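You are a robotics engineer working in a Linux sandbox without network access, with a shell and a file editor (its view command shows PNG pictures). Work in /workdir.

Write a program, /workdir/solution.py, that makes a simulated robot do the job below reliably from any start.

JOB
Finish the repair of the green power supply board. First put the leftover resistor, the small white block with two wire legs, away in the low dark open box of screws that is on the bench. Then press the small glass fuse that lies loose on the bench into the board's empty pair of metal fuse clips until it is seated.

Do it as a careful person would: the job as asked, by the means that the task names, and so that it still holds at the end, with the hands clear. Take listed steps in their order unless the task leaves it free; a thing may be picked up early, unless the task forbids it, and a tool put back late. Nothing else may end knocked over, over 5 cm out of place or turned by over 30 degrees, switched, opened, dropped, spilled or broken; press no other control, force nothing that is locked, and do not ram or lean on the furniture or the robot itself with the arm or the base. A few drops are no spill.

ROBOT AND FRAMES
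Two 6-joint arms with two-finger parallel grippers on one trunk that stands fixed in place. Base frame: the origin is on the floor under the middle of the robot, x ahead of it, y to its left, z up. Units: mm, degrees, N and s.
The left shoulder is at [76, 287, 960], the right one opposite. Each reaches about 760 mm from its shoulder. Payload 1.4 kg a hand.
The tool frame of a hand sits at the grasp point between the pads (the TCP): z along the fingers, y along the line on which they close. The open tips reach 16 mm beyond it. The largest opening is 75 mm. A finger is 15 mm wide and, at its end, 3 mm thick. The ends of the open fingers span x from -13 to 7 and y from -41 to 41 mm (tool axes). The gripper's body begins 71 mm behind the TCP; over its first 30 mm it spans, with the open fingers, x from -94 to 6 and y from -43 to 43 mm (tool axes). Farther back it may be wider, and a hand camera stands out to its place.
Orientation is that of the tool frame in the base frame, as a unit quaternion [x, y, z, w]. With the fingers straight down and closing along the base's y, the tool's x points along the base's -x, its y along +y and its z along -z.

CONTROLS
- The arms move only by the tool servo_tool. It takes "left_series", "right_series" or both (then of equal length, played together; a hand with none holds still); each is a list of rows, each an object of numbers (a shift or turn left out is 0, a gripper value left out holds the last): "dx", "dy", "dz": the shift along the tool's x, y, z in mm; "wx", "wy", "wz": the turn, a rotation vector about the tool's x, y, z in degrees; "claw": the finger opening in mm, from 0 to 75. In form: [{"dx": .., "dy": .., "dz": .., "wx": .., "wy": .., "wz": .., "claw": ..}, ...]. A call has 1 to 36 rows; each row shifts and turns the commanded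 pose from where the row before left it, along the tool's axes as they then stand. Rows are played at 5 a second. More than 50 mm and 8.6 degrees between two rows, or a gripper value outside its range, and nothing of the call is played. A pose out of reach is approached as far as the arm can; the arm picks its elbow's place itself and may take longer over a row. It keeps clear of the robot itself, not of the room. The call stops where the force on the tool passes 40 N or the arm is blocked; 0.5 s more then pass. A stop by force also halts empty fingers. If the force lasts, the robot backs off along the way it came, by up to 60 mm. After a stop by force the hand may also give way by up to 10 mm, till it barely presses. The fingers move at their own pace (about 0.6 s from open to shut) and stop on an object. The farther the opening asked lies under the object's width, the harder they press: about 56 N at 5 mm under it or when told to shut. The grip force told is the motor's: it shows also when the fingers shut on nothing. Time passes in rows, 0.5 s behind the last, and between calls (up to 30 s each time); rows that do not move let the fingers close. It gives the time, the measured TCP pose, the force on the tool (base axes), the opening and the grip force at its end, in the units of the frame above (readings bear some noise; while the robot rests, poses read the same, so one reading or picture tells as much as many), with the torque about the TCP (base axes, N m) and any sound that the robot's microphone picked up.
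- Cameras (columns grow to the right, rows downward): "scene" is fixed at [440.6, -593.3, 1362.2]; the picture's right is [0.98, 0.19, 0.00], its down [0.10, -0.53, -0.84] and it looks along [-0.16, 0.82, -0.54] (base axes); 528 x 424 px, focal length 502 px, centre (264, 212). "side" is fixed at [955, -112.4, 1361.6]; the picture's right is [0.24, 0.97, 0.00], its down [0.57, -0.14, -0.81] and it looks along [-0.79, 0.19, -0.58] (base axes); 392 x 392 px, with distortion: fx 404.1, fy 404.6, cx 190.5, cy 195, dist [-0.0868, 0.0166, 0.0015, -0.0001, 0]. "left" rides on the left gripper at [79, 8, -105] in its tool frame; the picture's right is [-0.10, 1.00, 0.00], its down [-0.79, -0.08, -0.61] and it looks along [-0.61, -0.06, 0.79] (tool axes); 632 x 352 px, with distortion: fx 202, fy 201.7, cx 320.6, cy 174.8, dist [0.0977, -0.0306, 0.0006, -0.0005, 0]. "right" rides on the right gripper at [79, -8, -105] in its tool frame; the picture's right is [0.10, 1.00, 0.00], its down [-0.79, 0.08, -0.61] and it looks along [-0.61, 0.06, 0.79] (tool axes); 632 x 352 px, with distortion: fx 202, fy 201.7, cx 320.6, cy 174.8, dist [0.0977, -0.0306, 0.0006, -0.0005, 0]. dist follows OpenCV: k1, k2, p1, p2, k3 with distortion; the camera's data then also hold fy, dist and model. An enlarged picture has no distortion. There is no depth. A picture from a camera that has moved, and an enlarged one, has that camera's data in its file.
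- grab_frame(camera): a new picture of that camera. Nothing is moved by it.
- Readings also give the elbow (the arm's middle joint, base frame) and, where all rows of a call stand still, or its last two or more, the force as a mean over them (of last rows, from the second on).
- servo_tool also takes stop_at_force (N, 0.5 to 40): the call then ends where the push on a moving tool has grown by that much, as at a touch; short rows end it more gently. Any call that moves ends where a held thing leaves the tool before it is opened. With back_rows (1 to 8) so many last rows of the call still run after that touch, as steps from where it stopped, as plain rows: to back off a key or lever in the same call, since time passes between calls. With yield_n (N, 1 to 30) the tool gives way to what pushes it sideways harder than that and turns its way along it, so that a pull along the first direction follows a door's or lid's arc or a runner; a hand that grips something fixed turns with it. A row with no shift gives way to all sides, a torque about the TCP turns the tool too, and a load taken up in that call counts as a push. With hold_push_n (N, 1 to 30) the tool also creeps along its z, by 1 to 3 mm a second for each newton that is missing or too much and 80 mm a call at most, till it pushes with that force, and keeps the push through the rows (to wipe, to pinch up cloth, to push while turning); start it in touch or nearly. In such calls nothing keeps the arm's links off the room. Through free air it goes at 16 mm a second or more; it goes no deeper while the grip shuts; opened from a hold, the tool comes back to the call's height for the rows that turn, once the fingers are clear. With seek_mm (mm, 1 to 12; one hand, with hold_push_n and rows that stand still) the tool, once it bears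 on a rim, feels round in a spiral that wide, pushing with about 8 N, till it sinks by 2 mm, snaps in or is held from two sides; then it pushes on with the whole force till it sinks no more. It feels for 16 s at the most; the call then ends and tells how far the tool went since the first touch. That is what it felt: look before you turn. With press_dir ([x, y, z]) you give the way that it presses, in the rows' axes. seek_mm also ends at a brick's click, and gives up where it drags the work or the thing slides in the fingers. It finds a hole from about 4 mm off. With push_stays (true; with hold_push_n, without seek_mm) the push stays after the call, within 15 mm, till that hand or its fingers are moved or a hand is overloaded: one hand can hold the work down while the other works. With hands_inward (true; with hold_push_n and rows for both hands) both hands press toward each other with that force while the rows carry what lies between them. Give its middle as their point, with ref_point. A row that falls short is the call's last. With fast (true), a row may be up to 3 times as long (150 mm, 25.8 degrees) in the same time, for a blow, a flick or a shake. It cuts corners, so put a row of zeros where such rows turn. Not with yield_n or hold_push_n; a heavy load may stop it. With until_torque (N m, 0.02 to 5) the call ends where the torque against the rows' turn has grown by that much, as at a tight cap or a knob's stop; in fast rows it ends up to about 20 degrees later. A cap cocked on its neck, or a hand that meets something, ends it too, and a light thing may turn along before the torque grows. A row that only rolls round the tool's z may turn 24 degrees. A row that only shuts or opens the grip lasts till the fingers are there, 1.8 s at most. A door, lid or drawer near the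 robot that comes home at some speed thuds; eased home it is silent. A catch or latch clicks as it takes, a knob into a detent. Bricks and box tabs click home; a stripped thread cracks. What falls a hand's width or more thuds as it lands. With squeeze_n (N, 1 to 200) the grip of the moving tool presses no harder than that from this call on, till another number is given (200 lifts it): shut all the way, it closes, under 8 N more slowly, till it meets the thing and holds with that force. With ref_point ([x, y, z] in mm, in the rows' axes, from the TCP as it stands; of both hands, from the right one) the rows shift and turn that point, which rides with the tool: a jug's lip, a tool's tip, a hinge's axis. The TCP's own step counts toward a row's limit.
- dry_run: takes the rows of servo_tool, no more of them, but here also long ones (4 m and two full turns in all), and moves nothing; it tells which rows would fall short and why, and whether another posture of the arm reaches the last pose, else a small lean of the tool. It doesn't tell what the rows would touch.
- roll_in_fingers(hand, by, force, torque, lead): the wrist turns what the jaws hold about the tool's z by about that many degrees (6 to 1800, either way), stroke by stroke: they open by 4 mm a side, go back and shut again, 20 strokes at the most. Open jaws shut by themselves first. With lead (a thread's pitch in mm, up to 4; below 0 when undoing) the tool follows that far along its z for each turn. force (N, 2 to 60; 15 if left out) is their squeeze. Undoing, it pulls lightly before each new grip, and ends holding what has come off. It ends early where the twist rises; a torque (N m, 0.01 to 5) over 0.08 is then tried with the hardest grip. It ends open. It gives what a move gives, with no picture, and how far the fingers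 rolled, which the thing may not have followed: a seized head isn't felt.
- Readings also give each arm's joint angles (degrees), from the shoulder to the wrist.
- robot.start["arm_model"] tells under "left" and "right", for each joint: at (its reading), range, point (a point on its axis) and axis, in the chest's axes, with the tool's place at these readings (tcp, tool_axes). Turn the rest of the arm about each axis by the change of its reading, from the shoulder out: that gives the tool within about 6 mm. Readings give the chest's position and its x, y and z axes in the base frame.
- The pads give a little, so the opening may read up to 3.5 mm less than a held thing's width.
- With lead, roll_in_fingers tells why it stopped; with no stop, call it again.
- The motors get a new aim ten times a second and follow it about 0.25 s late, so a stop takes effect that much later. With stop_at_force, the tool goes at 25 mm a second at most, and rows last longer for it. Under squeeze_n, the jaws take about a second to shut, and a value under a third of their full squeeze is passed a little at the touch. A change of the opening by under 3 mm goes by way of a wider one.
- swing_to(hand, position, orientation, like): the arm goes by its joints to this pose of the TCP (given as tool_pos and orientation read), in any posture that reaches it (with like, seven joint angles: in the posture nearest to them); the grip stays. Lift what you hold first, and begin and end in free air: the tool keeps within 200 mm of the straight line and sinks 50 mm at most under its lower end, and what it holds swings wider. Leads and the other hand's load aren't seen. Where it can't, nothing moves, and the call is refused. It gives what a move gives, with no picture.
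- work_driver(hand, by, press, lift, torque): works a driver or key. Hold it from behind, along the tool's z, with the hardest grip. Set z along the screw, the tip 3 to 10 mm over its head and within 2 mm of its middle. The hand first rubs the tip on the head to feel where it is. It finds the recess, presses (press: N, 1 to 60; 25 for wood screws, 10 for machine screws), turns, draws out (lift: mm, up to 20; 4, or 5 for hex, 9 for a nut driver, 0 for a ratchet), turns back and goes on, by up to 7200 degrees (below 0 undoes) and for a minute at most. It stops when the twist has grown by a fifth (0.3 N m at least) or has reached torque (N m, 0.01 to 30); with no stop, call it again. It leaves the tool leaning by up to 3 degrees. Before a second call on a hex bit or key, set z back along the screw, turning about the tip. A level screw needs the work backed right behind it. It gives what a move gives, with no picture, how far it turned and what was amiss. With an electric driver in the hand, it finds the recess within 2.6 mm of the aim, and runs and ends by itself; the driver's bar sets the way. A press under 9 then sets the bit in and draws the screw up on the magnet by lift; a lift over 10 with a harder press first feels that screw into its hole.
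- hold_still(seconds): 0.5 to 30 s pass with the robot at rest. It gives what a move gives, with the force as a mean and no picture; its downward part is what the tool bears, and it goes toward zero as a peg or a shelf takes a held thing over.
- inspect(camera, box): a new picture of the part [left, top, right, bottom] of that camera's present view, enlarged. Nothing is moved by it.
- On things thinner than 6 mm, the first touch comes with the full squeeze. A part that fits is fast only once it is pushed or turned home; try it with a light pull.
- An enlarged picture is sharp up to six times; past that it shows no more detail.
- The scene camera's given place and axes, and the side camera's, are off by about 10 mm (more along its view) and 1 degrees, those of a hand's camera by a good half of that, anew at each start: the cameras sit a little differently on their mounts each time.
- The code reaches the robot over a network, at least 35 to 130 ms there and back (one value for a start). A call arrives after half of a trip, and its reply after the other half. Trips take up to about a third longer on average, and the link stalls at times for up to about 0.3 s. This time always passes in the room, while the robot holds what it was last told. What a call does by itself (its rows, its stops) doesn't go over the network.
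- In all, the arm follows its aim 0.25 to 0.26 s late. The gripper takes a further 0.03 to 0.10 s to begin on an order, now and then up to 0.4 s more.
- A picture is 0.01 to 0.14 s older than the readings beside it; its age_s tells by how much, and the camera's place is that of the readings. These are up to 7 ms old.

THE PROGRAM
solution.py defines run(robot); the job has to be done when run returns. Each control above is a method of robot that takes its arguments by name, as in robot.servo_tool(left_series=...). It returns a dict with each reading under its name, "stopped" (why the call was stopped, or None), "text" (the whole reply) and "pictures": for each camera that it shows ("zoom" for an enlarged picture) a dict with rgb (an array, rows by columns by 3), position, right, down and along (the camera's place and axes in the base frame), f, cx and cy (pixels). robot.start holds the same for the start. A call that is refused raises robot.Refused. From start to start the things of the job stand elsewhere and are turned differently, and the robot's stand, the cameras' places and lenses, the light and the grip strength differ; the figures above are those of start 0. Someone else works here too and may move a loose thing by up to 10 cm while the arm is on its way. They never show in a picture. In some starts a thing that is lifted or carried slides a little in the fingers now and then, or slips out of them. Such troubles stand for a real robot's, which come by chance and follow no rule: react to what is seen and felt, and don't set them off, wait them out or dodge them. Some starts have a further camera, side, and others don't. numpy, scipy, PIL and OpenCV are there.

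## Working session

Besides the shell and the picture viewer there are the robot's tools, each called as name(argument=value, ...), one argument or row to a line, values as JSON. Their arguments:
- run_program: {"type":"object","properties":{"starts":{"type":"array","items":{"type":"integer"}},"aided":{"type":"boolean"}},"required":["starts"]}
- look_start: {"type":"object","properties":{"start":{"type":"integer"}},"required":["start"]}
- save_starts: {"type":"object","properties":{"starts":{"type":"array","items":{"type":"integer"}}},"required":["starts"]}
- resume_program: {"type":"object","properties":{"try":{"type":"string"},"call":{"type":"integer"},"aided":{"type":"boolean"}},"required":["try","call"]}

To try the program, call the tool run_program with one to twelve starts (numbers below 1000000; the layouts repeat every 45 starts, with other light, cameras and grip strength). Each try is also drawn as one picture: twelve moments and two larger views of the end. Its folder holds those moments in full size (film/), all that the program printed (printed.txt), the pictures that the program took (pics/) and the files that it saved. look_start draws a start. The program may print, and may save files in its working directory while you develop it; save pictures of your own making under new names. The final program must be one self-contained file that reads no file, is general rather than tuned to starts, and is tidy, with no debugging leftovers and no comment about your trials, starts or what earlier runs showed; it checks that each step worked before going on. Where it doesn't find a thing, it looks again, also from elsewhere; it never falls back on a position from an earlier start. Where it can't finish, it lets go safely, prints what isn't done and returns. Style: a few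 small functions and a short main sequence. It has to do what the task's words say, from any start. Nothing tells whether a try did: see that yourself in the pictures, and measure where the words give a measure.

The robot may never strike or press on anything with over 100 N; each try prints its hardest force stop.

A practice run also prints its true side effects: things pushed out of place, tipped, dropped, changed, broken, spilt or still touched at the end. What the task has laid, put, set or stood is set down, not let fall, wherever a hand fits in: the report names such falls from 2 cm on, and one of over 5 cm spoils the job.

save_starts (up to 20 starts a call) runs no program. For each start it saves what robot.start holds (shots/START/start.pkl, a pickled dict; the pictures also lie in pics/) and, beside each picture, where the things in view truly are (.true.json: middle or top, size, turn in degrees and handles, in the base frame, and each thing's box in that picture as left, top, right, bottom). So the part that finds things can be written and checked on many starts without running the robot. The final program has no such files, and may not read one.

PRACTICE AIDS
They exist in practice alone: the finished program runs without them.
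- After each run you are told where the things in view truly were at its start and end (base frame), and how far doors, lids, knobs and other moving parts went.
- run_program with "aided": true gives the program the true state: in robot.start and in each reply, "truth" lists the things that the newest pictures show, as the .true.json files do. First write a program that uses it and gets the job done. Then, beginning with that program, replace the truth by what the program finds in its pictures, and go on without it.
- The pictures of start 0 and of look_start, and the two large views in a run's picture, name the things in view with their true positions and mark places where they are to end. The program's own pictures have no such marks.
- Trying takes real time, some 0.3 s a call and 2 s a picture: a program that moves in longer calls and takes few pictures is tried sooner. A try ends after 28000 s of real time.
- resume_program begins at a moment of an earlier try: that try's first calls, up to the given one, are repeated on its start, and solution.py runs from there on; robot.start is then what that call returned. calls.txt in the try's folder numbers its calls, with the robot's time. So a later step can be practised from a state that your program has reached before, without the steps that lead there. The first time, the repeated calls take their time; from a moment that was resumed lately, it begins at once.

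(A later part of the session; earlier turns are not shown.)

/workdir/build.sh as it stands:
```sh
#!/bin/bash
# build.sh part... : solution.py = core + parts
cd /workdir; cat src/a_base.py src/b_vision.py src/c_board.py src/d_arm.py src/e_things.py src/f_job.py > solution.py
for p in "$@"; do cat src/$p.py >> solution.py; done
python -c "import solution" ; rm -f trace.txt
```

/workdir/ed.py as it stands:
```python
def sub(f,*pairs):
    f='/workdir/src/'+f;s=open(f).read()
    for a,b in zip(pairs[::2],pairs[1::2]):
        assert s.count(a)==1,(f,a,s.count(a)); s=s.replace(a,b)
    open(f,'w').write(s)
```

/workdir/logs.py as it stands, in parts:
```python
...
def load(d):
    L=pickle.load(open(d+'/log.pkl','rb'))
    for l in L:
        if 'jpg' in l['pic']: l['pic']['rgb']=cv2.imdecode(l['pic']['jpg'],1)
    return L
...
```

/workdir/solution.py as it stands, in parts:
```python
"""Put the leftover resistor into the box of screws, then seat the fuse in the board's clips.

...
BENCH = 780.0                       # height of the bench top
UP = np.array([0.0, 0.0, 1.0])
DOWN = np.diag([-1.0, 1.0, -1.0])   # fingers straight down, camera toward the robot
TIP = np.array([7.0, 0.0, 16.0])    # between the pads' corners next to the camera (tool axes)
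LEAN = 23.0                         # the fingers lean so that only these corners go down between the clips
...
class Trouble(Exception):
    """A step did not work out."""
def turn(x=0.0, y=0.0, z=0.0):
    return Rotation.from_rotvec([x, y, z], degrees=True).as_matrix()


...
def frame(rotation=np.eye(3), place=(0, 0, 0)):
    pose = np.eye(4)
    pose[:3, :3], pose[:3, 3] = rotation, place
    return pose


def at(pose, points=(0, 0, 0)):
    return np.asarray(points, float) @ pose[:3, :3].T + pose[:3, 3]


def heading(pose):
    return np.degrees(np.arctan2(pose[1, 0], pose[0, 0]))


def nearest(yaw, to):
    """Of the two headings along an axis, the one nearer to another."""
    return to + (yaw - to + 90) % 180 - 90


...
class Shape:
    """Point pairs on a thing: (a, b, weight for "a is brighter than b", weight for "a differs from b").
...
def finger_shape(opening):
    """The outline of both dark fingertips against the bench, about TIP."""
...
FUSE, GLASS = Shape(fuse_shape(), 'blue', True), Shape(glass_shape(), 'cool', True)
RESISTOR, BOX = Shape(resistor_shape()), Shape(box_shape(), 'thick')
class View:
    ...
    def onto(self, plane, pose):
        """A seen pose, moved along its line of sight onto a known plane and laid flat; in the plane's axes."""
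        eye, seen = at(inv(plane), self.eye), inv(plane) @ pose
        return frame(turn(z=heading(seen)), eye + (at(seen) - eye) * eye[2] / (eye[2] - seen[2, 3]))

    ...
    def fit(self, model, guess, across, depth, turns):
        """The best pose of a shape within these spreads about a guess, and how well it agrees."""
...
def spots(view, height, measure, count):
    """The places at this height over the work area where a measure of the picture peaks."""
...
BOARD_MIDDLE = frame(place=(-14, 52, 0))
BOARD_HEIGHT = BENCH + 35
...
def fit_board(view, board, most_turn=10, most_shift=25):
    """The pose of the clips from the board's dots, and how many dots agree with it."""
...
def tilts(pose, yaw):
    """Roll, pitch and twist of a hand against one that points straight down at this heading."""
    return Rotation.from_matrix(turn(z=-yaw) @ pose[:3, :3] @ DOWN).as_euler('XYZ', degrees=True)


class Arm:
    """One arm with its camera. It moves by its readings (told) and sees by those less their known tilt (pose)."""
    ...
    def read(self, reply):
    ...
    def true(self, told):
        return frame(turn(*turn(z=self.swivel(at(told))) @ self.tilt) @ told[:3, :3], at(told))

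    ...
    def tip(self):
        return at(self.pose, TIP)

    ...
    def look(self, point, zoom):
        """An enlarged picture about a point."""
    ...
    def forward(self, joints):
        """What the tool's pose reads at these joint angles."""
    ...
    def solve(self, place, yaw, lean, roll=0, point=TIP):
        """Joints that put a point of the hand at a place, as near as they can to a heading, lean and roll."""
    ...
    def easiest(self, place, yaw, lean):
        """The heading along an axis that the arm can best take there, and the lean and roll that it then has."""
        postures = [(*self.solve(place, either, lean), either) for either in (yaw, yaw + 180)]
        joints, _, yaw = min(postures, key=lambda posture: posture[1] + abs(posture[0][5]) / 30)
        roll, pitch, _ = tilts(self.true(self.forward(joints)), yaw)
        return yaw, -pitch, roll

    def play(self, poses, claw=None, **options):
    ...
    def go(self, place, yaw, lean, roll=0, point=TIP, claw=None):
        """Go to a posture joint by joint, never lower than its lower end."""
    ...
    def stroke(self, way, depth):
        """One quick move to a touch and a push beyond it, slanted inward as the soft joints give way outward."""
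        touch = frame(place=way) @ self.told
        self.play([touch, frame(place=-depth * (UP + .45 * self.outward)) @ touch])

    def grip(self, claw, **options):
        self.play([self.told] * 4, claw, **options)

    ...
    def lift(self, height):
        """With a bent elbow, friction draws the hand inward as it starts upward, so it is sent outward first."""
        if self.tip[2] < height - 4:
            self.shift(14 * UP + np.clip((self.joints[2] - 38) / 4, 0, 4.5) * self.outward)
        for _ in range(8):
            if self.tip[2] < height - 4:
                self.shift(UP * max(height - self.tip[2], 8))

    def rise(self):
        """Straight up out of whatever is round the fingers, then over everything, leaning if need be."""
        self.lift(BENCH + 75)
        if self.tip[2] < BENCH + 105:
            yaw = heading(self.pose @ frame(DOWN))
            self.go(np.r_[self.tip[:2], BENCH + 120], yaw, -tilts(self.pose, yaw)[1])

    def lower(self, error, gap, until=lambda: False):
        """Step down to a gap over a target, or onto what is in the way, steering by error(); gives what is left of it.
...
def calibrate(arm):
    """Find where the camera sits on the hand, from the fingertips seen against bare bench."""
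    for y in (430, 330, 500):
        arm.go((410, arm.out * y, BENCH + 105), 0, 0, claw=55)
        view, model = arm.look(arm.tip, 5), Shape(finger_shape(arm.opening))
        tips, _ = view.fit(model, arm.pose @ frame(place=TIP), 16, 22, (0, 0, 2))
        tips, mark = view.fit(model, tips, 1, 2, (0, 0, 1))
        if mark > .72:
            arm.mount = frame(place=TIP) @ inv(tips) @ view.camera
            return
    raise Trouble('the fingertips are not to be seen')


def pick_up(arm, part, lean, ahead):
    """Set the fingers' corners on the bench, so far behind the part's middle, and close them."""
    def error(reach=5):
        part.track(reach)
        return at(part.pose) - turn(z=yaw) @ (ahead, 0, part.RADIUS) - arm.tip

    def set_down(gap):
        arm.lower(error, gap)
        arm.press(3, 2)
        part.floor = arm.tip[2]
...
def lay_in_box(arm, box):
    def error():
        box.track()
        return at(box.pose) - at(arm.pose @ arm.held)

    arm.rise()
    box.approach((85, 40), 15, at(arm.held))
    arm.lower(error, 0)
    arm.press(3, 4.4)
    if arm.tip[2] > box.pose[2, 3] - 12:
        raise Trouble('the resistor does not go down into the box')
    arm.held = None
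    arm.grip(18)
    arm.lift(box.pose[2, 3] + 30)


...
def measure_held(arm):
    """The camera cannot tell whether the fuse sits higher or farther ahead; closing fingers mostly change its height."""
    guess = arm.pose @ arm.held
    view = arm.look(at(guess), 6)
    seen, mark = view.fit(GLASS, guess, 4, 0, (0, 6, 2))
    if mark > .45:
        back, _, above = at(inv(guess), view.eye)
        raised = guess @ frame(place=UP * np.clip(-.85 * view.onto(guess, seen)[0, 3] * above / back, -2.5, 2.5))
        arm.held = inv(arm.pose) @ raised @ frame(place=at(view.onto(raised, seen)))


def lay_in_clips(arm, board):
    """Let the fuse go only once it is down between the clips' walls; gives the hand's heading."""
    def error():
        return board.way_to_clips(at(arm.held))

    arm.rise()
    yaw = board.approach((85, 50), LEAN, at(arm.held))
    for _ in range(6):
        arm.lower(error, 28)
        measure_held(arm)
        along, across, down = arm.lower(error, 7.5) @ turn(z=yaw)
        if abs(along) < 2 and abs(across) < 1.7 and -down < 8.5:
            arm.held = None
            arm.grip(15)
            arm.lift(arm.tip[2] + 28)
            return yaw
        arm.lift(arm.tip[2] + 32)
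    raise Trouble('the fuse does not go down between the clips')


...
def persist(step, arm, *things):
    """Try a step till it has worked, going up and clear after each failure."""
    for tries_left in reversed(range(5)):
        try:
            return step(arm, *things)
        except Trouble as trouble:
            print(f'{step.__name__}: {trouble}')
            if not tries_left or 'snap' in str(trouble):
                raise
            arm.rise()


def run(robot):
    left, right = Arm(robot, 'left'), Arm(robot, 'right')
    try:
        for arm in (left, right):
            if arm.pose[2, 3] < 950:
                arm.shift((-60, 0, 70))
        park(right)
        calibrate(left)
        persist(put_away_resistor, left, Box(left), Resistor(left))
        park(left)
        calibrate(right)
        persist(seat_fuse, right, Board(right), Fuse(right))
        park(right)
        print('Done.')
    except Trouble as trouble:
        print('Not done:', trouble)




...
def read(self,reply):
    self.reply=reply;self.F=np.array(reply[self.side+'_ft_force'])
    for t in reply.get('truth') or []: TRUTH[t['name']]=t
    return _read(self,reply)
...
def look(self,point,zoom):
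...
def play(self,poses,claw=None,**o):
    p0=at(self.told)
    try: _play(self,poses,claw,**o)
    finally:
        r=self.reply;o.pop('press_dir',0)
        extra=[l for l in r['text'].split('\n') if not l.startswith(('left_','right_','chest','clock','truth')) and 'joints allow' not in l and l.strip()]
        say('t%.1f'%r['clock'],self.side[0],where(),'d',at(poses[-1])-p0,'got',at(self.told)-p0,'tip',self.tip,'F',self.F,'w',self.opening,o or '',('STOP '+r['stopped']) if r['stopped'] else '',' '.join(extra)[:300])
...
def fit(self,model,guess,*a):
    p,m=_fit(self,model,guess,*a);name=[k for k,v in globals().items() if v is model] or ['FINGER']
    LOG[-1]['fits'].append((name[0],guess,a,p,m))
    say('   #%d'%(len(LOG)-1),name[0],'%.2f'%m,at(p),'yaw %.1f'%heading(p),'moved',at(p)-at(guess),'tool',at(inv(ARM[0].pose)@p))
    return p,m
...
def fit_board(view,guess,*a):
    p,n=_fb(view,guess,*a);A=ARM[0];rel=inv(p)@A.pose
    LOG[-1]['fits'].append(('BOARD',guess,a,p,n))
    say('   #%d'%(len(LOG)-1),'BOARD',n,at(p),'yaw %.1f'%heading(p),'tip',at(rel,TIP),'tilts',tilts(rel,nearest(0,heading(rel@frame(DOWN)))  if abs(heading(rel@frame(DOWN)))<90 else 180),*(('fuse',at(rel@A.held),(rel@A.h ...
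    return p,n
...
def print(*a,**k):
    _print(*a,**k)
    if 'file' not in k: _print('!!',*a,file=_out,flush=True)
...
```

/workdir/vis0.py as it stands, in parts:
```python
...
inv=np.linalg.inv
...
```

```bash
cd /workdir; mkdir -p old2; cp src/*.py old2/; cat ed.py; python - <<'E'
import ed
ed.sub('b_vision',
'''        return frame(turn(z=heading(seen)), eye + (at(seen) - eye) * eye[2] / (eye[2] - seen[2, 3]))
''','''        return frame(turn(z=heading(seen)), eye + (at(seen) - eye) * eye[2] / (eye[2] - seen[2, 3]))

    def at_height(self, height, pose):
        level = frame(place=height * UP)
        return level @ self.onto(level, pose)
''')
ed.sub('d_arm',
'''        self.held, self.snapped, self.tilt = None, False, np.zeros(3)
''','''        self.held, self.bare_spot, self.snapped, self.tilt = None, None, False, np.zeros(3)
''',
'''    @property
    def outward(self):''','''    @property
    def yaw(self):
        return heading(self.pose @ frame(DOWN))

    @property
    def outward(self):''',
'''        """The heading along an axis that the arm can best take there, and the lean and roll that it then has."""''',
'''        """The heading along an axis that the arm can best take there, and the lean that it then has."""''',
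'''        roll, pitch, _ = tilts(self.true(self.forward(joints)), yaw)
        return yaw, -pitch, roll
''','''        return yaw, -tilts(self.true(self.forward(joints)), yaw)[1]
''',
'''    def solve(self, place, yaw, lean, roll=0, point=TIP):
        """Joints that put a point of the hand at a place, as near as they can to a heading, lean and roll."""''',
'''    def solve(self, place, yaw, lean, point=TIP):
        """Joints that put a point of the hand at a place, as near as they can to a heading and lean."""''',
'''(tilts(pose, yaw) - (roll, -lean, 0))''','''(tilts(pose, yaw) + (0, lean, 0))''',
'''    def go(self, place, yaw, lean, roll=0, point=TIP, claw=None):''','''    def go(self, place, yaw, lean, point=TIP, claw=None):''',
'''yaw, lean, roll, point)''','''yaw, lean, point)''',
'''            reply = self.read(self.robot.servo_tool(**{self.side + '_series': rows[first:first + 36]}, **options))
''','''            try:
                reply = self.read(self.robot.servo_tool(**{self.side + '_series': rows[first:first + 36]}, **options))
            except self.robot.Refused as refusal:
                raise Trouble(refusal)
''',
'''        """One quick move to a touch and a push beyond it, slanted inward as the soft joints give way outward."""
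        touch = frame(place=way) @ self.told
        self.play([touch, frame(place=-depth * (UP + .45 * self.outward)) @ touch])
''','''        """One quick move to a touch, beyond it and back, slanted inward as the soft joints give way outward."""
        touch, push = frame(place=way) @ self.told, -depth * (UP + .55 * self.outward)
        self.play([frame(place=part * push) @ touch for part in (0, 1, 1, 1, .65, .3)])
''',
'''    def press(self, force, seconds):''','''    def close_on(self):
        """Gently at first, so that the part lines up with the pads without rolling."""
        for squeeze in (4, 20):
            self.grip(0, squeeze_n=squeeze)

    def let_go(self, claw, rise):
        self.held = None
        self.grip(claw)
        self.lift(self.tip[2] + rise)

    def press(self, force, seconds):''',
'''            yaw = heading(self.pose @ frame(DOWN))
            self.go(np.r_[self.tip[:2], BENCH + 120], yaw, -tilts(self.pose, yaw)[1])
''','''            self.go(np.r_[self.tip[:2], BENCH + 120], self.yaw, -tilts(self.pose, self.yaw)[1])
''')
E
cat > src/e_things.py <<'E'
# ---------------------------------------------------------------- the things

class Thing:
    """Something on the bench, with the pose at which the hand's camera saw it last (None once it is lost)."""
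    VIEWPOINTS = [(0, 0), (70, 70), (70, -70), (0, 140), (0, -140), (-70, 0)]
    GRIP_TURN = 0

    def __init__(self, arm):
        self.arm, self.pose = arm, None
        self.viewpoints = list(np.add(self.AREA, self.VIEWPOINTS))

    def search(self):
        """Look from one place after another; the next search begins at the next one."""
        for _ in self.viewpoints:
            x, y = self.viewpoints[0]
            self.viewpoints = self.viewpoints[1:] + self.viewpoints[:1]
            self.arm.rise()
            self.arm.go((x, y, BENCH + 190), 0, 0)
            self.pose = self.find(self.arm.look((x + 30, y, BENCH), 2))
            if self.pose is not None:
                return
        raise Trouble(f'the {self.NAME} is not to be seen')

    def locate(self):
        if self.pose is None:
            self.search()
        return self.pose

    def keep(self, pose, sure):
        self.pose = pose if sure else None
        if not sure:
            raise Trouble(f'the {self.NAME} is not where it was')

    def approach(self, heights, lean, point=TIP, claw=None):
        """Come down over the thing, lined up with it and looking again at each height; gives the heading."""
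        place = at(self.locate())
        yaw = self.arm.easiest(place, heading(self.pose) + self.GRIP_TURN, lean)[0]
        self.arm.rise()
        for height in heights:
            self.arm.go(at(self.pose) + height * UP, yaw, lean, point, claw)
            self.track(25 if height > 55 else 10)
            yaw = nearest(heading(self.pose) + self.GRIP_TURN, yaw)
        return yaw


class Box(Thing):
    NAME, AREA, RIM = 'box', (400, 220), BENCH + 52

    def find(self, wide):
        fits = []
        for spot in spots(wide, self.RIM - 22, dark_patch, 2):
            view = self.arm.look(spot, 2.5)
            for yaw in range(0, 180, 30):
                pose, mark = view.fit(BOX, frame(turn(z=yaw), spot + 22 * UP), 25, 20, (5, 5, 25))
                fits.append((view.at_height(self.RIM, pose), mark))
        return best_of(fits, .56)

    def track(self, reach=12):
        view = self.arm.look(at(self.pose), 1.5)
        pose, mark = view.fit(BOX, self.pose, max(reach, 12), 12, (6, 6, 8))
        self.keep(view.at_height(self.RIM, pose), mark > .4)


class Board(Thing):
    NAME, AREA, SEAT = 'board', (380, -60), frame(place=4.6 * UP)

    def find(self, wide):
        for spot in spots(wide, BOARD_HEIGHT, green_patch, 2):
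            pose, count = fit_board(self.arm.look(spot, 3.5), frame(place=spot) @ inv(BOARD_MIDDLE), 180, 150)
            if count >= 12:
                return self.arm.level_by(pose)

    def track(self, reach=10):
        pose, count = fit_board(self.arm.look(at(self.pose, (0, 22, 0)), 2.2), self.pose, 10, reach + 15)
        self.keep(pose, count >= 9)

    def lean(self):
        """How far the hand has to lean to reach the clips."""
        return self.arm.easiest(at(self.locate()), heading(self.pose), LEAN)[1]

    def way_to_clips(self, point, behind=0):
        """From a point of the hand to the middle of the clips, or so far behind it; measured anew."""
        self.track()
        way = -turn(z=heading(self.pose)) @ at(inv(self.pose) @ self.arm.pose, point)
        return way - turn(z=self.arm.yaw) @ (behind, 0, 0)

    def tip_height(self):
        return at(inv(self.pose), self.arm.tip)[2]

    def fuse_shift(self):
        """How far along the clips the fuse lies off their middle."""
        seat = self.pose @ self.SEAT
        view = self.arm.look(at(seat), 6)
        seen, mark = view.fit(GLASS, seat, 5, 0, (0, 8, 4))
        return view.onto(seat, seen)[0, 3] if mark > .55 else 0


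class Part(Thing):
    floor = BENCH

    def find(self, wide):
        fits = []
        for spot in spots(wide, BENCH + self.RADIUS, lone_speck, 6):
            fits.append(self.arm.look(spot, 6).fit(self.FAR, frame(place=spot), 9, 25, (0, 5, 90)))
            if fits[-1][1] > .42:
                break
        return best_of(fits, .3)

    def track(self, reach=5):
        """Close to the fingers and in their shadow, a weak match leaves the pose as it is."""
        view = self.arm.look(at(self.pose), 4 if reach > 10 or self.RADIUS > 4 else 6)
        pose, mark = view.fit(self.FAR if reach > 10 else self.NEAR, self.pose, reach, 15, (0, 6, max(reach / 2, 4)))
        if mark > .28 or self.arm.tip[2] > self.floor + 25:
            self.keep(view.at_height(self.floor + self.RADIUS, pose), mark > .2)


class Resistor(Part):
    NAME, AREA, FAR, NEAR, RADIUS, WIDTH, OPENING = 'resistor', (330, 140), RESISTOR, RESISTOR, 4.5, 10, 21


class Fuse(Part):
    NAME, AREA, FAR, NEAR, RADIUS, WIDTH, OPENING = 'fuse', (370, -170), FUSE, GLASS, 2.6, 5.2, 14


class FuseByItsEnds(Fuse):
    GRIP_TURN, WIDTH, OPENING = 90, 20, 36


def best_of(fits, least):
    pose, mark = max(fits, key=lambda found: found[1], default=(None, 0))
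    return pose if mark > least else None


E
cat > src/f_job.py <<'E'
# ---------------------------------------------------------------- the job

def calibrate(arm):
    """Find where the camera sits on the hand, from the fingertips seen against bare bench."""
    for y in (430, 330, 500):
        arm.go((410, arm.out * y, BENCH + 105), 0, 0, claw=55)
        view, model = arm.look(arm.tip, 5), Shape(finger_shape(arm.opening))
        tips, _ = view.fit(model, arm.pose @ frame(place=TIP), 16, 22, (0, 0, 2))
        tips, mark = view.fit(model, tips, 1, 2, (0, 0, 1))
        if mark > .72:
            arm.mount = frame(place=TIP) @ inv(tips) @ view.camera
            arm.bare_spot = np.array([440, arm.out * y, BENCH])
            return
    raise Trouble('the fingertips are not to be seen')


def pick_up(arm, part, lean, behind):
    """Set the fingers' corners on the bench, so far behind the part's middle, and close them."""
    def error(reach=5):
        part.track(reach)
        return at(part.pose) - turn(z=yaw) @ (behind, 0, part.RADIUS) - arm.tip

    def set_down(gap):
        arm.lower(error, gap)
        arm.press(3, 2)
        part.floor = arm.tip[2]
        return error(8) @ turn(z=yaw)

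    yaw = part.approach((110, 55), lean, claw=part.OPENING + 10)
    set_down(8)    # only a touch tells where the bench is, and with it how far off the part lies
    for slack in (.5, .7, .9):
        arm.lift(part.floor + 24)
        arm.grip(part.OPENING)
        along, across, _ = set_down(3)
        if abs(along) < slack * part.RADIUS and abs(across) < (part.OPENING - part.WIDTH) / 3:
            break
    else:
        raise Trouble(f'the fingers do not get round the {part.NAME}')
    held, part.pose = arm.in_hand(at(part.pose)), None
    arm.close_on()
    if abs(arm.opening - part.WIDTH + 1.1) > 1:
        arm.grip(part.OPENING)
        raise Trouble(f'the fingers did not get the {part.NAME}')
    arm.held = held
    arm.lift(part.floor + 25)


def put_down(arm, yaw=0, lean=LEAN):
    """Lay what the hand holds on the bare bench; gives its pose there."""
    arm.rise()
    for height in (120, 30):
        arm.go(arm.bare_spot + height * UP, yaw, lean)
    arm.press(3, 4.4)
    pose = frame(turn(z=arm.yaw), at(arm.pose @ arm.held))
    arm.let_go(arm.opening + 10, 28)
    return pose


def put_away_resistor(arm, box, resistor):
    def error():
        box.track()
        return at(box.pose) - at(arm.pose @ arm.held) - turn(z=yaw) @ (3, 0, 0)

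    box.locate()
    if arm.held is None:
        pick_up(arm, resistor, 15, 4)
    yaw = box.approach((85, 40), 15, at(arm.held))
    arm.lower(error, 0)
    arm.press(3, 4.4)
    if arm.tip[2] > box.RIM - 15:
        raise Trouble('the resistor does not go down into the box')
    arm.let_go(18, box.RIM + 30 - arm.tip[2])


def room_behind(lean):
    """How far behind the clips' middle the fingers' corners fit between the clips."""
    return 58 / lean


def measure_held(arm):
    """The camera cannot tell whether the fuse sits higher or farther ahead; closing fingers mostly change its height."""
    guess = arm.pose @ arm.held
    view = arm.look(at(guess), 6)
    seen, mark = view.fit(GLASS, guess, 4, 0, (0, 6, 2))
    if mark > .45:
        back, _, above = at(inv(guess), view.eye)
        raised = guess @ frame(place=UP * np.clip(-.65 * view.onto(guess, seen)[0, 3] * above / back, -2, 2))
        arm.held = inv(arm.pose) @ raised @ frame(place=at(view.onto(raised, seen)))


def lay_in_clips(arm, board, fuse):
    """Bring the fuse in level, and let it go only once it is down between the clips' walls."""
    def error():
        return board.way_to_clips(at(arm.held))

    def fingers_down():
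        return board.tip_height() < 5.5

    lean = board.lean()
    if arm.held is None:
        pick_up(arm, fuse, np.clip(27, lean - 6, lean), room_behind(lean) + .5)
    yaw = board.approach((85, 50), LEAN, at(arm.held))
    for _ in range(6):
        arm.lower(error, 28)
        measure_held(arm)
        along, across, height = -arm.lower(error, 7.5, fingers_down) @ turn(z=yaw)
        if (height < 7.5 or fingers_down()) and abs(along) < 2 and abs(across) < np.clip(10.5 - 1.1 * height, .7, 1.7):
            return arm.let_go(15, 28)
        arm.lift(arm.tip[2] + 32)
    raise Trouble('the fuse does not go down between the clips')


def press_home(arm, board):
    """Press on the glass with the corners of the shut fingers; tells whether the clips snapped.

    It takes a quick stroke: under a slow push the wrist gives way and the fingers roll the fuse."""
    behind, strokes = room_behind(board.lean()), [20, 28]
    if norm(arm.tip - at(board.pose)) > 60:
        board.approach((85, 50), LEAN)
    arm.grip(0)
    for _ in range(8):
        miss = arm.lower(lambda: board.way_to_clips(TIP, behind), 13, lambda: arm.snapped)
        if norm(miss[:2]) < 1.6 and not arm.snapped:
            arm.stroke(miss * (.6, .6, 1) + 7 * UP, strokes.pop(0))
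        arm.lift(arm.tip[2] + 30)
        if arm.snapped or not strokes:
            return arm.snapped
    raise Trouble('the fingers do not get onto the fuse')


def take_from_clips(arm, board):
    """Tells whether the fuse was there."""
    behind = room_behind(board.lean())
    yaw = board.approach((85,), LEAN, claw=11)
    shift = board.fuse_shift()
    for _ in range(6):
        along, across, height = -arm.lower(lambda: board.way_to_clips(TIP, behind), 6.5) @ turn(z=yaw)
        if abs(along) < 1.5 and abs(across) < 2 and height < 6.5:
            arm.close_on()
            board.track()
            held = arm.in_hand(at(board.pose @ board.SEAT, (shift, 0, 0)))
            arm.lift(arm.tip[2] + 28)
            if arm.opening > 2.5:
                arm.held = held
                return
            arm.grip(11)
        else:
            arm.lift(arm.tip[2] + 28)
    raise Trouble('the fuse does not come out of the clips')


def roll_fuse(arm, fuse):
    """Lay the fuse down, take it by its ends, and lay it down again an eighth of a turn on."""
    ends = FuseByItsEnds(arm)
    ends.pose = put_down(arm, 25)
    persist(pick_up, arm, ends, 2, 5)
    fuse.pose = put_down(arm, arm.yaw, 42) @ frame(turn(z=90))


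def seat_fuse(arm, board, fuse):
    """The clips take the fuse only if it comes in level and the right way up, which cannot be seen."""
    for failures in range(14):
        persist(lay_in_clips, arm, board, fuse)
        if persist(press_home, arm, board):
            return
        print('The clips did not snap; taking the fuse out again.')
        persist(take_from_clips, arm, board)
        if failures:
            roll_fuse(arm, fuse)
    raise Trouble('the fuse does not snap into the clips')


def park(arm):
    if arm.held is not None:
        put_down(arm)
    arm.rise()
    arm.go((250, 400 * arm.out, 1000), 0, 0)


def persist(step, arm, *things):
    """Try a step till it has worked, going up and clear after each failure."""
    for _ in range(4):
        try:
            return step(arm, *things)
        except Trouble as trouble:
            print(f'Trying again, as {trouble}.')
            arm.rise()
    return step(arm, *things)


def run(robot):
    left, right = Arm(robot, 'left'), Arm(robot, 'right')
    to_do = ['put the resistor in the box', 'seat the fuse']
    try:
        for arm in (left, right):
            if arm.pose[2, 3] < 950:
                arm.shift((-60, 0, 70))
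        park(right)
        persist(calibrate, left)
        persist(put_away_resistor, left, Box(left), Resistor(left))
        to_do.pop(0)
        park(left)
        persist(calibrate, right)
        seat_fuse(right, Board(right), Fuse(right))
        to_do.pop(0)
        park(right)
    except Trouble as trouble:
        print(f'Giving up, as {trouble}.')
        for arm in (left, right):
            with suppress(Trouble):
                persist(park, arm)
    print('Not done: ' + ', '.join(to_do) if to_do else 'Done.')
E
python - <<'E'
import ed
ed.sub('a_base','import re\n','import re\nfrom contextlib import suppress\n')
ed.sub('d_arm','''    def level_by(self, seen):''','''    def in_hand(self, place):
        """The pose in the hand of a level part at this place, once the pads have lined it up."""
        pose = inv(self.pose) @ frame(turn(z=self.yaw), place)
        return frame(turn(y=tilts(self.pose, self.yaw)[1]) @ DOWN, at(pose) * (1, 0, 1))

    def level_by(self, seen):''')
ed.sub('f_job','''    """Tells whether the fuse was there."""
''','')
E
./build.sh hooks; python - <<'E'
from solution import *
import pickle
st=pickle.load(open('shots/1/start.pkl','rb'))
class R: start=st
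A=Arm(R(),'right');q,_=A.solve(np.array([440,-180,790.]),80,25);A.told=A.forward(q)
print(np.round(A.pose@A.in_hand(A.tip+(0,2,3)),2).tolist(),A.yaw)
E
```

```text
def sub(f,*pairs):
    f='/workdir/src/'+f;s=open(f).read()
    for a,b in zip(pairs[::2],pairs[1::2]):
        assert s.count(a)==1,(f,a,s.count(a)); s=s.replace(a,b)
    open(f,'w').write(s)Traceback (most recent call last):
  File "<stdin>", line 2, in <module>
  File "/workdir/ed.py", line 2, in sub
    f='/workdir/src/'+f;s=open(f).read()
                          ~~~~^^^
FileNotFoundError: [Errno 2] No such file or directory: '/workdir/src/b_vision'
Traceback (most recent call last):
  File "<stdin>", line 2, in <module>
  File "/workdir/ed.py", line 2, in sub
    f='/workdir/src/'+f;s=open(f).read()
                          ~~~~^^^
FileNotFoundError: [Errno 2] No such file or directory: '/workdir/src/a_base'
Traceback (most recent call last):
  File "<stdin>", line 6, in <module>
AttributeError: 'Arm' object has no attribute 'in_hand'
```

```bash
cd /workdir; ls; cat build.sh; cat ed.py; wc -l src/*.py; cat src/a_base.py
```

```text
an8.py
ba.pkl
ba.py
ba2.py
build.sh
cal.py
canon.pkl
canon.py
clr.py
clr2.py
cmp.py
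comp.py
crop.py
dots.npy
dyn.py
dyn2.py
dyn3.py
ed.py
ff.sh
fv.py
fx.py
fz.py
inhand.py
kin.py
land.py
land2.py
lib0.py
logs.py
mont.py
moved.py
off.py
old1
old2
ortho.py
pics
pk.py
poly.py
reach.py
reach2.py
rel.py
rel2.py
rel3.py
runs
sh.py
shots
show.py
show2.py
solution.py
src
start0
t2.py
t3.py
t4.py
t5.py
t6.py
t7.py
t8.py
t9.py
table.py
tb.py
tb2.py
tb3.py
tb4.py
tdots.py
tdots2.py
tg.py
tg2.py
tg3.py
tg4.py
tg5.py
tgreen.py
tr.sh
trace.txt
trf.py
tv.py
tv2.py
tv3.py
tv4.py
v
vdots.py
vis0.py
wire.py
#!/bin/bash
# build.sh part... : solution.py = core + parts
cd /workdir; cat src/a_base.py src/b_vision.py src/c_board.py src/d_arm.py src/e_things.py src/f_job.py > solution.py
for p in "$@"; do cat src/$p.py >> solution.py; done
python -c "import solution" ; rm -f trace.txt
def sub(f,*pairs):
    f='/workdir/src/'+f;s=open(f).read()
    for a,b in zip(pairs[::2],pairs[1::2]):
        assert s.count(a)==1,(f,a,s.count(a)); s=s.replace(a,b)
    open(f,'w').write(s)
   57 src/a_base.py
  171 src/b_vision.py
   80 src/c_board.py
  172 src/d_arm.py
  133 src/e_things.py
  212 src/f_job.py
   12 src/find_old.py
   66 src/hooks.py
   17 src/resume.py
   16 src/x1.py
  103 src/x2.py
   25 src/x3.py
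  121 src/x4.py
   12 src/x5.py
   17 src/x6.py
   21 src/x7.py
   29 src/x8.py
 1264 total
"""Put the leftover resistor into the box of screws, then seat the fuse in the board's clips.

Lengths are in mm, angles in degrees, poses are 4 x 4 matrices in the base frame. The arms'
readings are only roughly true, so each target is measured again from the hand that works on it.
"""
import re

import cv2
import numpy as np
from numpy.linalg import inv, norm
from scipy.optimize import least_squares
from scipy.spatial import cKDTree
from scipy.spatial.transform import Rotation

BENCH = 780.0                       # height of the bench top
UP = np.array([0.0, 0.0, 1.0])
DOWN = np.diag([-1.0, 1.0, -1.0])   # fingers straight down, camera toward the robot
TIP = np.array([7.0, 0.0, 16.0])    # between the pads' corners next to the camera (tool axes)
LEAN = 23.0                         # the fingers lean so that only these corners go down between the clips
RANDOM = np.random.default_rng(0)


class Trouble(Exception):
    """A step did not work out."""


def turn(x=0.0, y=0.0, z=0.0):
    return Rotation.from_rotvec([x, y, z], degrees=True).as_matrix()


def angles(rotation):
    return Rotation.from_matrix(rotation).as_rotvec(degrees=True)


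def frame(rotation=np.eye(3), place=(0, 0, 0)):
    pose = np.eye(4)
    pose[:3, :3], pose[:3, 3] = rotation, place
    return pose


def at(pose, points=(0, 0, 0)):
    return np.asarray(points, float) @ pose[:3, :3].T + pose[:3, 3]


def heading(pose):
    return np.degrees(np.arctan2(pose[1, 0], pose[0, 0]))


def nearest(yaw, to):
    """Of the two headings along an axis, the one nearer to another."""
    return to + (yaw - to + 90) % 180 - 90


def unit(vectors):
    return vectors / norm(vectors, axis=-1, keepdims=True)
```

```bash
cd /workdir; cat src/b_vision.py; cat src/c_board.py
```

```text
# ---------------------------------------------------------------- seeing

class Shape:
    """Point pairs on a thing: (a, b, weight for "a is brighter than b", weight for "a differs from b").

    A shape is placed where one shade of the picture agrees with it best. A cylinder shows its +z side from all round.
    """

    def __init__(self, pairs, shade='red', cylinder=False):
        a, b, brighter, differs = (np.array(column, np.float32) for column in zip(*pairs))
        total = np.abs(brighter).sum() + differs.clip(0).sum()
        self.points, self.brighter, self.differs = np.r_[a, b], brighter / total, differs / total
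        self.shade, self.cylinder = shade, cylinder


def calm_ring(length, width, height):
    ring = [(length * np.cos(a), width * np.sin(a), height) for a in np.radians(range(0, 360, 10))]
    return [(a, b, 0, -1.5) for a, b in zip(ring, ring[1:] + ring[:1])]


def fuse_shape():
    pairs = []
    for d in (.35, .7):
        pairs += [((x * end, (2.6 + d) * side, 0), (x * end, (2.6 - d) * side, 0), .7, .2)
                  for x in (5.6, 6.9, 8.1, 9.4) for end in (-1, 1) for side in (-1, 1)]
        for a in np.radians([-58, -42, -20, 20, 42, 58]):
            y, z = 2.6 * np.sin(a), 2.6 * np.cos(a)
            pairs += [((x + e, y, z), (x - e, y, z), .7, .3) for x, e in ((5, -d), (-5, d), (-10, -d))]
            pairs += [((10 + d, y, -z), (10 - d, y, -z), .7, .2), ((10 + d, y, z), (10 - d, y, z), 0, .4)]
    return pairs + calm_ring(15, 7.5, 0)


def glass_shape():
    """The fuse over any ground: milky glass between two yellow caps."""
    pairs = []
    for end in (-1, 1):
        for a in np.radians([-45, -28, -12, 12, 28, 45]):
            y, z = 2.6 * np.sin(a), 2.6 * np.cos(a)
            pairs += [((end * (5 - d), y, z), (end * (5 + e), y, z), 1, 0) for d, e in ((.3, .3), (.9, .9), (3, 3.5))]
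        pairs += [((x, end * 2, 0), (x, end * 3.3, 0), 1, 0) for x in range(-4, 5, 2)]
    return pairs


def resistor_shape():
    pairs = []
    for side in (-1, 1):
        for x in np.linspace(-9, 9, 10):
            pairs += [((x, 3.6 * side, 4.5), (x, 1.0 * side, 4.5), 1, 0),
                      ((x, 3.9 * side, 4.5), (x, 5.6 * side, 4.5), .3, .5)]
        pairs += [((10.2 * side, y, 4.5), (11.8 * side, y, 4.5), .3, .5) for y in (-3.8, -2.6, 2.6, 3.8)]
        pairs += [((x * side, 0, 0), (x * side, y, 0), 0, .7) for x in range(16, 27, 2) for y in (-1.5, 1.5)]
    pairs += [((x, 3.8, 4.5), (x, -3.8, 4.5), 0, -2) for x in range(-9, 10, 2)]
    pairs += [((x * end, 2.5, 0), (x * end, -2.5, 0), 0, -2) for x in range(18, 31, 3) for end in (-1, 1)]
    return pairs + calm_ring(33, 16, -4.5)


def box_shape():
    """The thin pale rim round the dark opening, and the dark walls on the bench."""
    rim = [(x, 28 * side, 0, side) for x in np.linspace(-42, 42, 9) for side in (-1, 1)]
    rim += [(51.5 * side, y, side, 0) for y in np.linspace(-22, 22, 13) for side in (-1, 1)]
    steps = (0, 0, -4, 0, 1), (0, 0, 0, -6, 1), (6, -52, -2, -50, .6), (30, -52, -8, 0, .3)
    return [((x + a * u, y + a * v, za), (x + b * u, y + b * v, zb), weight, 0)
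            for x, y, u, v in rim for a, za, b, zb, weight in steps]


def finger_shape(opening):
    """The outline of both dark fingertips against the bench, about TIP."""
    outline = [((0, y, z), UP) for y, z in ((.3, -.85), (.7, -.8), (1.9, 0), (2.3, 0))]
    outline += [((x, 0, -.9), (0, -1, 0)) for x in (-.5, -2, -4, -6, -8, -10)]
    outline += [((0, 2.9 - .172 * z, z), (0, 1, 0)) for z in (-2, -4, -7, -10, -13, -17)]
    return [((point + np.multiply(out, gap) + (0, opening / 2, 0)) * (1, side, 1),
             (point - np.multiply(out, min(gap, 1)) + (0, opening / 2, 0)) * (1, side, 1), 1, 0)
            for point, out in outline for side in (-1, 1) for gap in (.25, 2.5)]


FUSE, GLASS = Shape(fuse_shape(), 'blue', True), Shape(glass_shape(), 'cool', True)
RESISTOR, BOX = Shape(resistor_shape()), Shape(box_shape(), 'thick')


class View:
    """An enlarged picture from a hand camera."""

    def __init__(self, picture, camera):
        self.rgb = picture['rgb'].astype(np.float32)
        red, green, blue = (np.log(blur(channel, .8) + 8) for channel in cv2.split(self.rgb))
        black = green < cv2.morphologyEx(green, cv2.MORPH_CLOSE, np.ones((31, 31))) - .85
        thick = np.log(blur(cv2.dilate(self.rgb[..., 0], np.ones((5, 5))), .8) + 8)
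        self.shades = dict(red=red, thick=thick, cool=2 * blue - 1.5 * red,
                           blue=np.where(cv2.dilate(np.uint8(black), np.ones((7, 7))), np.nan, blue))
        self.lens = np.array([[picture['f'], 0, picture['cx'] - .5], [0, picture['f'], picture['cy'] - .5], [0, 0, 1]])
        self.camera, self.eye = camera, at(camera)
        self.matrix = self.lens @ inv(camera)[:3]

    def flat(self, plane, size, scale):
        """The picture laid onto a plane around its origin, and the map from its pixels to ours."""
        grid = [[1 / scale, 0, -size[0] / 2], [0, 1 / scale, -size[1] / 2], [0, 0, 1]]
        warp = (self.matrix @ plane)[:, [0, 1, 3]] @ grid
        return cv2.warpPerspective(self.rgb, warp, (int(size[0] * scale), int(size[1] * scale)),
                                   flags=cv2.INTER_LINEAR | cv2.WARP_INVERSE_MAP), warp

    def onto(self, plane, pose):
        """A seen pose, moved along its line of sight onto a known plane and laid flat; in the plane's axes."""
        eye, seen = at(inv(plane), self.eye), inv(plane) @ pose
        return frame(turn(z=heading(seen)), eye + (at(seen) - eye) * eye[2] / (eye[2] - seen[2, 3]))

    def agreement(self, model, rotations, places):
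        if model.cylinder:
            axis, toward = rotations[..., 0], self.eye - places
            axis = axis * np.sign((axis * toward).sum(1, keepdims=True))
            across = unit(np.cross(toward, axis))
            rotations = np.stack([axis, across, np.cross(axis, across)], -1)
        seen = (self.matrix[:, :3] @ rotations).astype(np.float32) @ model.points.T
        seen += ((places - self.eye) @ self.matrix[:, :3].T)[..., None]
        shade = cv2.remap(self.shades[model.shade], seen[:, 0] / seen[:, 2], seen[:, 1] / seen[:, 2],
                          cv2.INTER_LINEAR, borderValue=np.nan)
        step = np.nan_to_num(np.subtract(*np.hsplit(shade, 2)))
        step /= np.abs(step) + .12
        return step @ model.brighter + step ** 2 @ model.differs

    def fit(self, model, guess, across, depth, turns):
        """The best pose of a shape within these spreads about a guess, and how well it agrees."""
        ray = unit(at(guess) - self.eye)
        side = unit(np.cross(ray, self.camera[:3, 1]))
        spread = np.r_[across, across, depth, turns]

        def poses(trials):
            turned = Rotation.from_euler('xyz', trials[:, 3:] * spread[3:], degrees=True).as_matrix()
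            return guess[:3, :3] @ turned, at(guess) + trials[:, :3] * spread[:3] @ [side, np.cross(ray, side), ray]

        trials = RANDOM.uniform(-1, 1, (6000, 6))
        for shrink in np.geomspace(.3, .01, 12):
            marks = self.agreement(model, *poses(trials)) - .01 * (trials[:, 2:5] ** 2).sum(1)
            best = trials[np.argsort(-marks)[:25]]
            first, second, third = best[RANDOM.integers(25, size=(3, 500))]
            trials = np.r_[best, first + .5 * (second - third) + RANDOM.normal(0, shrink, (500, 6))].clip(-1.2, 1.2)
        rotations, places = poses(best[:1])
        return frame(rotations[0], places[0]), marks.max()


def spots(view, height, measure, count):
    """The places at this height over the work area where a measure of the picture peaks."""
    plane, size = frame(place=(450, 0, height)), (400, 1000)
    image, _ = view.flat(plane, size, 1)
    inside = cv2.erode(np.uint8(image.sum(2) > 0), np.ones((5, 5)))
    white = np.percentile(image[inside > 0], 90, axis=0)
    marks = measure(*(image / white).transpose(2, 0, 1), inside) * inside
    y, x = np.nonzero((marks == cv2.dilate(marks, np.ones((21, 21)))) & (marks > 0))
    return [at(plane, (x[i] - size[0] / 2, y[i] - size[1] / 2, 0)) for i in np.argsort(-marks[y, x])[:count]]


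def blur(image, sigma):
    return cv2.GaussianBlur(np.float32(image), (0, 0), sigma)


def lone_speck(red, green, blue, inside):
    """Fine detail on the pale bench, away from anything big that is dark or coloured."""
    dark = green < np.maximum(.38, .55 * cv2.morphologyEx(green, cv2.MORPH_CLOSE, np.ones((9, 9))))
    _, labels, sizes, _ = cv2.connectedComponentsWithStats(np.uint8(dark | (red > 1.3 * green) | (green > 1.15 * red)))
    clutter = np.uint8((sizes[:, 2:4].max(1) > 36)[labels] & (labels > 0))
    free = 1 - cv2.dilate(cv2.morphologyEx(clutter, cv2.MORPH_CLOSE, np.ones((11, 11))), np.ones((5, 5)))
    shade = np.log(blue + .04)
    busy = np.abs(blur(shade, .7) - blur(shade, 2)) * free
    return free * (blur(busy, 5) - 1.5 * blur(busy, 14)) * blur(free, 20) ** 4


def dark_patch(red, green, blue, inside):
    """A grey-black area about as big as the box, with no green near it."""
    dark = (green < .55) & (red < 1.25 * green) & (green < 1.12 * red) & (inside > 0)
    return blur(dark, 22) - .7 * blur(dark, 60) - 3 * blur(green > 1.2 * red + .01, 30) - .1


# The pale solder dots of the circuit board. Origin: between the clips on the board's face; x along the fuse.
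DOTS = np.array([
    (-69.01, 37.78), (-67.37, 8.94), (-65.59, 41.50), (-64.01, 7.64), (-61.47, 6.22), (-58.21, 41.44),
    (-53.56, 41.05), (-51.36, 3.81), (-45.99, 34.40), (-45.70, 32.06), (-44.92, -5.70), (-44.60, 67.30),
    (-43.28, 99.27), (-42.27, 81.76), (-38.54, 18.47), (-38.24, 99.28), (-37.96, 83.41), (-37.93, 30.43),
    (-24.98, 103.16), (-23.62, 107.62), (-18.95, -5.12), (-18.50, 18.49), (-11.18, 88.06), (-8.39, 13.06),
    (-4.01, 98.60), (-3.14, -3.57), (6.34, 19.24), (13.49, 85.17), (14.38, 79.29), (23.40, 28.85),
    (25.37, 42.99), (25.84, 6.38), (27.44, 11.98), (27.89, 37.60), (28.56, 92.16), (28.74, 68.09),
    (29.80, 107.14), (30.49, -2.76), (31.22, 97.99), (32.56, 65.22), (33.10, 72.69), (33.37, 14.04),
    (40.08, 23.12)])
BOARD_MIDDLE = frame(place=(-14, 52, 0))
BOARD_HEIGHT = BENCH + 35


def mapped(warp, points):
    return cv2.perspectiveTransform(np.array(points, float).reshape(1, -1, 2), warp)[0]


def round_dots(view, plane, size):
    """The pixels of small pale discs on a plane."""
    image, warp = view.flat(plane, size, 5)
    shade = blur(np.log(image[..., 0] + 8), .8)
    disc = np.float32(5.25 - np.hypot(*np.mgrid[-8:9, -8:9])).clip(0, 1)
    like = np.pad(cv2.matchTemplate(shade, disc, cv2.TM_CCOEFF_NORMED), 8)
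    y, x = np.nonzero((like == cv2.dilate(like, np.ones((7, 7)))) & (like > .62) & (blur(shade, 2) - blur(shade, 6) > .06))
    peaks = [p + (before - after) / (2 * (before + after) - 4 * like[y, x] - 1e-9) for p, before, after in (
        (x, like[y, x - 1], like[y, x + 1]), (y, like[y - 1, x], like[y + 1, x]))]
    return mapped(warp, np.transpose(peaks)[np.argsort(-like[y, x])[:90]]) if len(x) else np.zeros((0, 2))


def on_board(view, board, pixels):
    return mapped(inv((view.matrix @ board)[:, [0, 1, 3]]), pixels)


def match_dots(seen, most_turn, most_shift):
    """Guesses which of DOTS are which of the seen points, from the similarities that explain most of them."""
    known, found = DOTS @ [1, 1j], seen @ [1, 1j]
    i, j = np.nonzero(np.triu(abs(abs(known[:, None] - known) - 27) < 17))
    k, m = np.nonzero(abs(abs(found[:, None] - found) - 29) < 20)
    factors = (found[m] - found[k]) / (known[j] - known[i])[:, None]
    u, v = np.nonzero((abs(abs(factors) - 1) < .12) & (abs(np.angle(factors, deg=True)) <= most_turn))
    shifts = found[k[v]] - factors[u, v] * known[i[u]]
    placed = (factors[u, v, None] * known + shifts[:, None])[abs(shifts) < most_shift]
    gaps, partners = cKDTree(seen).query(np.dstack([placed.real, placed.imag]), distance_upper_bound=1.5)
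    order = np.argsort(-(1 - (gaps / 1.5) ** 2).clip(0).sum(1))
    return [(np.nonzero(gaps[n] < 1.5)[0], partners[n][gaps[n] < 1.5]) for n in order[:30]]


def settle_match(view, pixels, i, j):
    for gate in (1.5, 1.5, 1, .6, .35):
        if len(set(i)) < 5:
            return None, 0
        pairs = np.c_[DOTS[i], np.zeros(len(i))], pixels[j], view.lens, None
        _, spin, shift = cv2.solvePnP(*pairs, flags=cv2.SOLVEPNP_SQPNP)
        spin, shift = cv2.solvePnPRefineLM(*pairs, spin, shift)
        board = view.camera @ frame(cv2.Rodrigues(spin)[0], shift.ravel())
        i, j = np.nonzero(norm(DOTS[:, None] - on_board(view, board, pixels), axis=2) < gate)
    return board, len(i) if board[2, 2] > .97 else 0


def fit_board(view, board, most_turn=10, most_shift=25):
    """The pose of the clips from the board's dots, and how many dots agree with it."""
    for limits in ((most_turn, most_shift), (10, 25)):
        pixels = round_dots(view, board @ BOARD_MIDDLE, (175, 155) if limits[0] < 90 else (240, 240))
        matches = match_dots(on_board(view, board, pixels), *limits) if len(pixels) > 5 else []
        pose, count = max((settle_match(view, pixels, *match) for match in matches),
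                          key=lambda found: found[1], default=(None, 0))
        if not count:
            break
        board = pose
    return board, count


def greenish(red, green):
    return green > 1.07 * red + .005


def green_patch(red, green, blue, inside):
    return blur(greenish(red, green), 30) - .03
```

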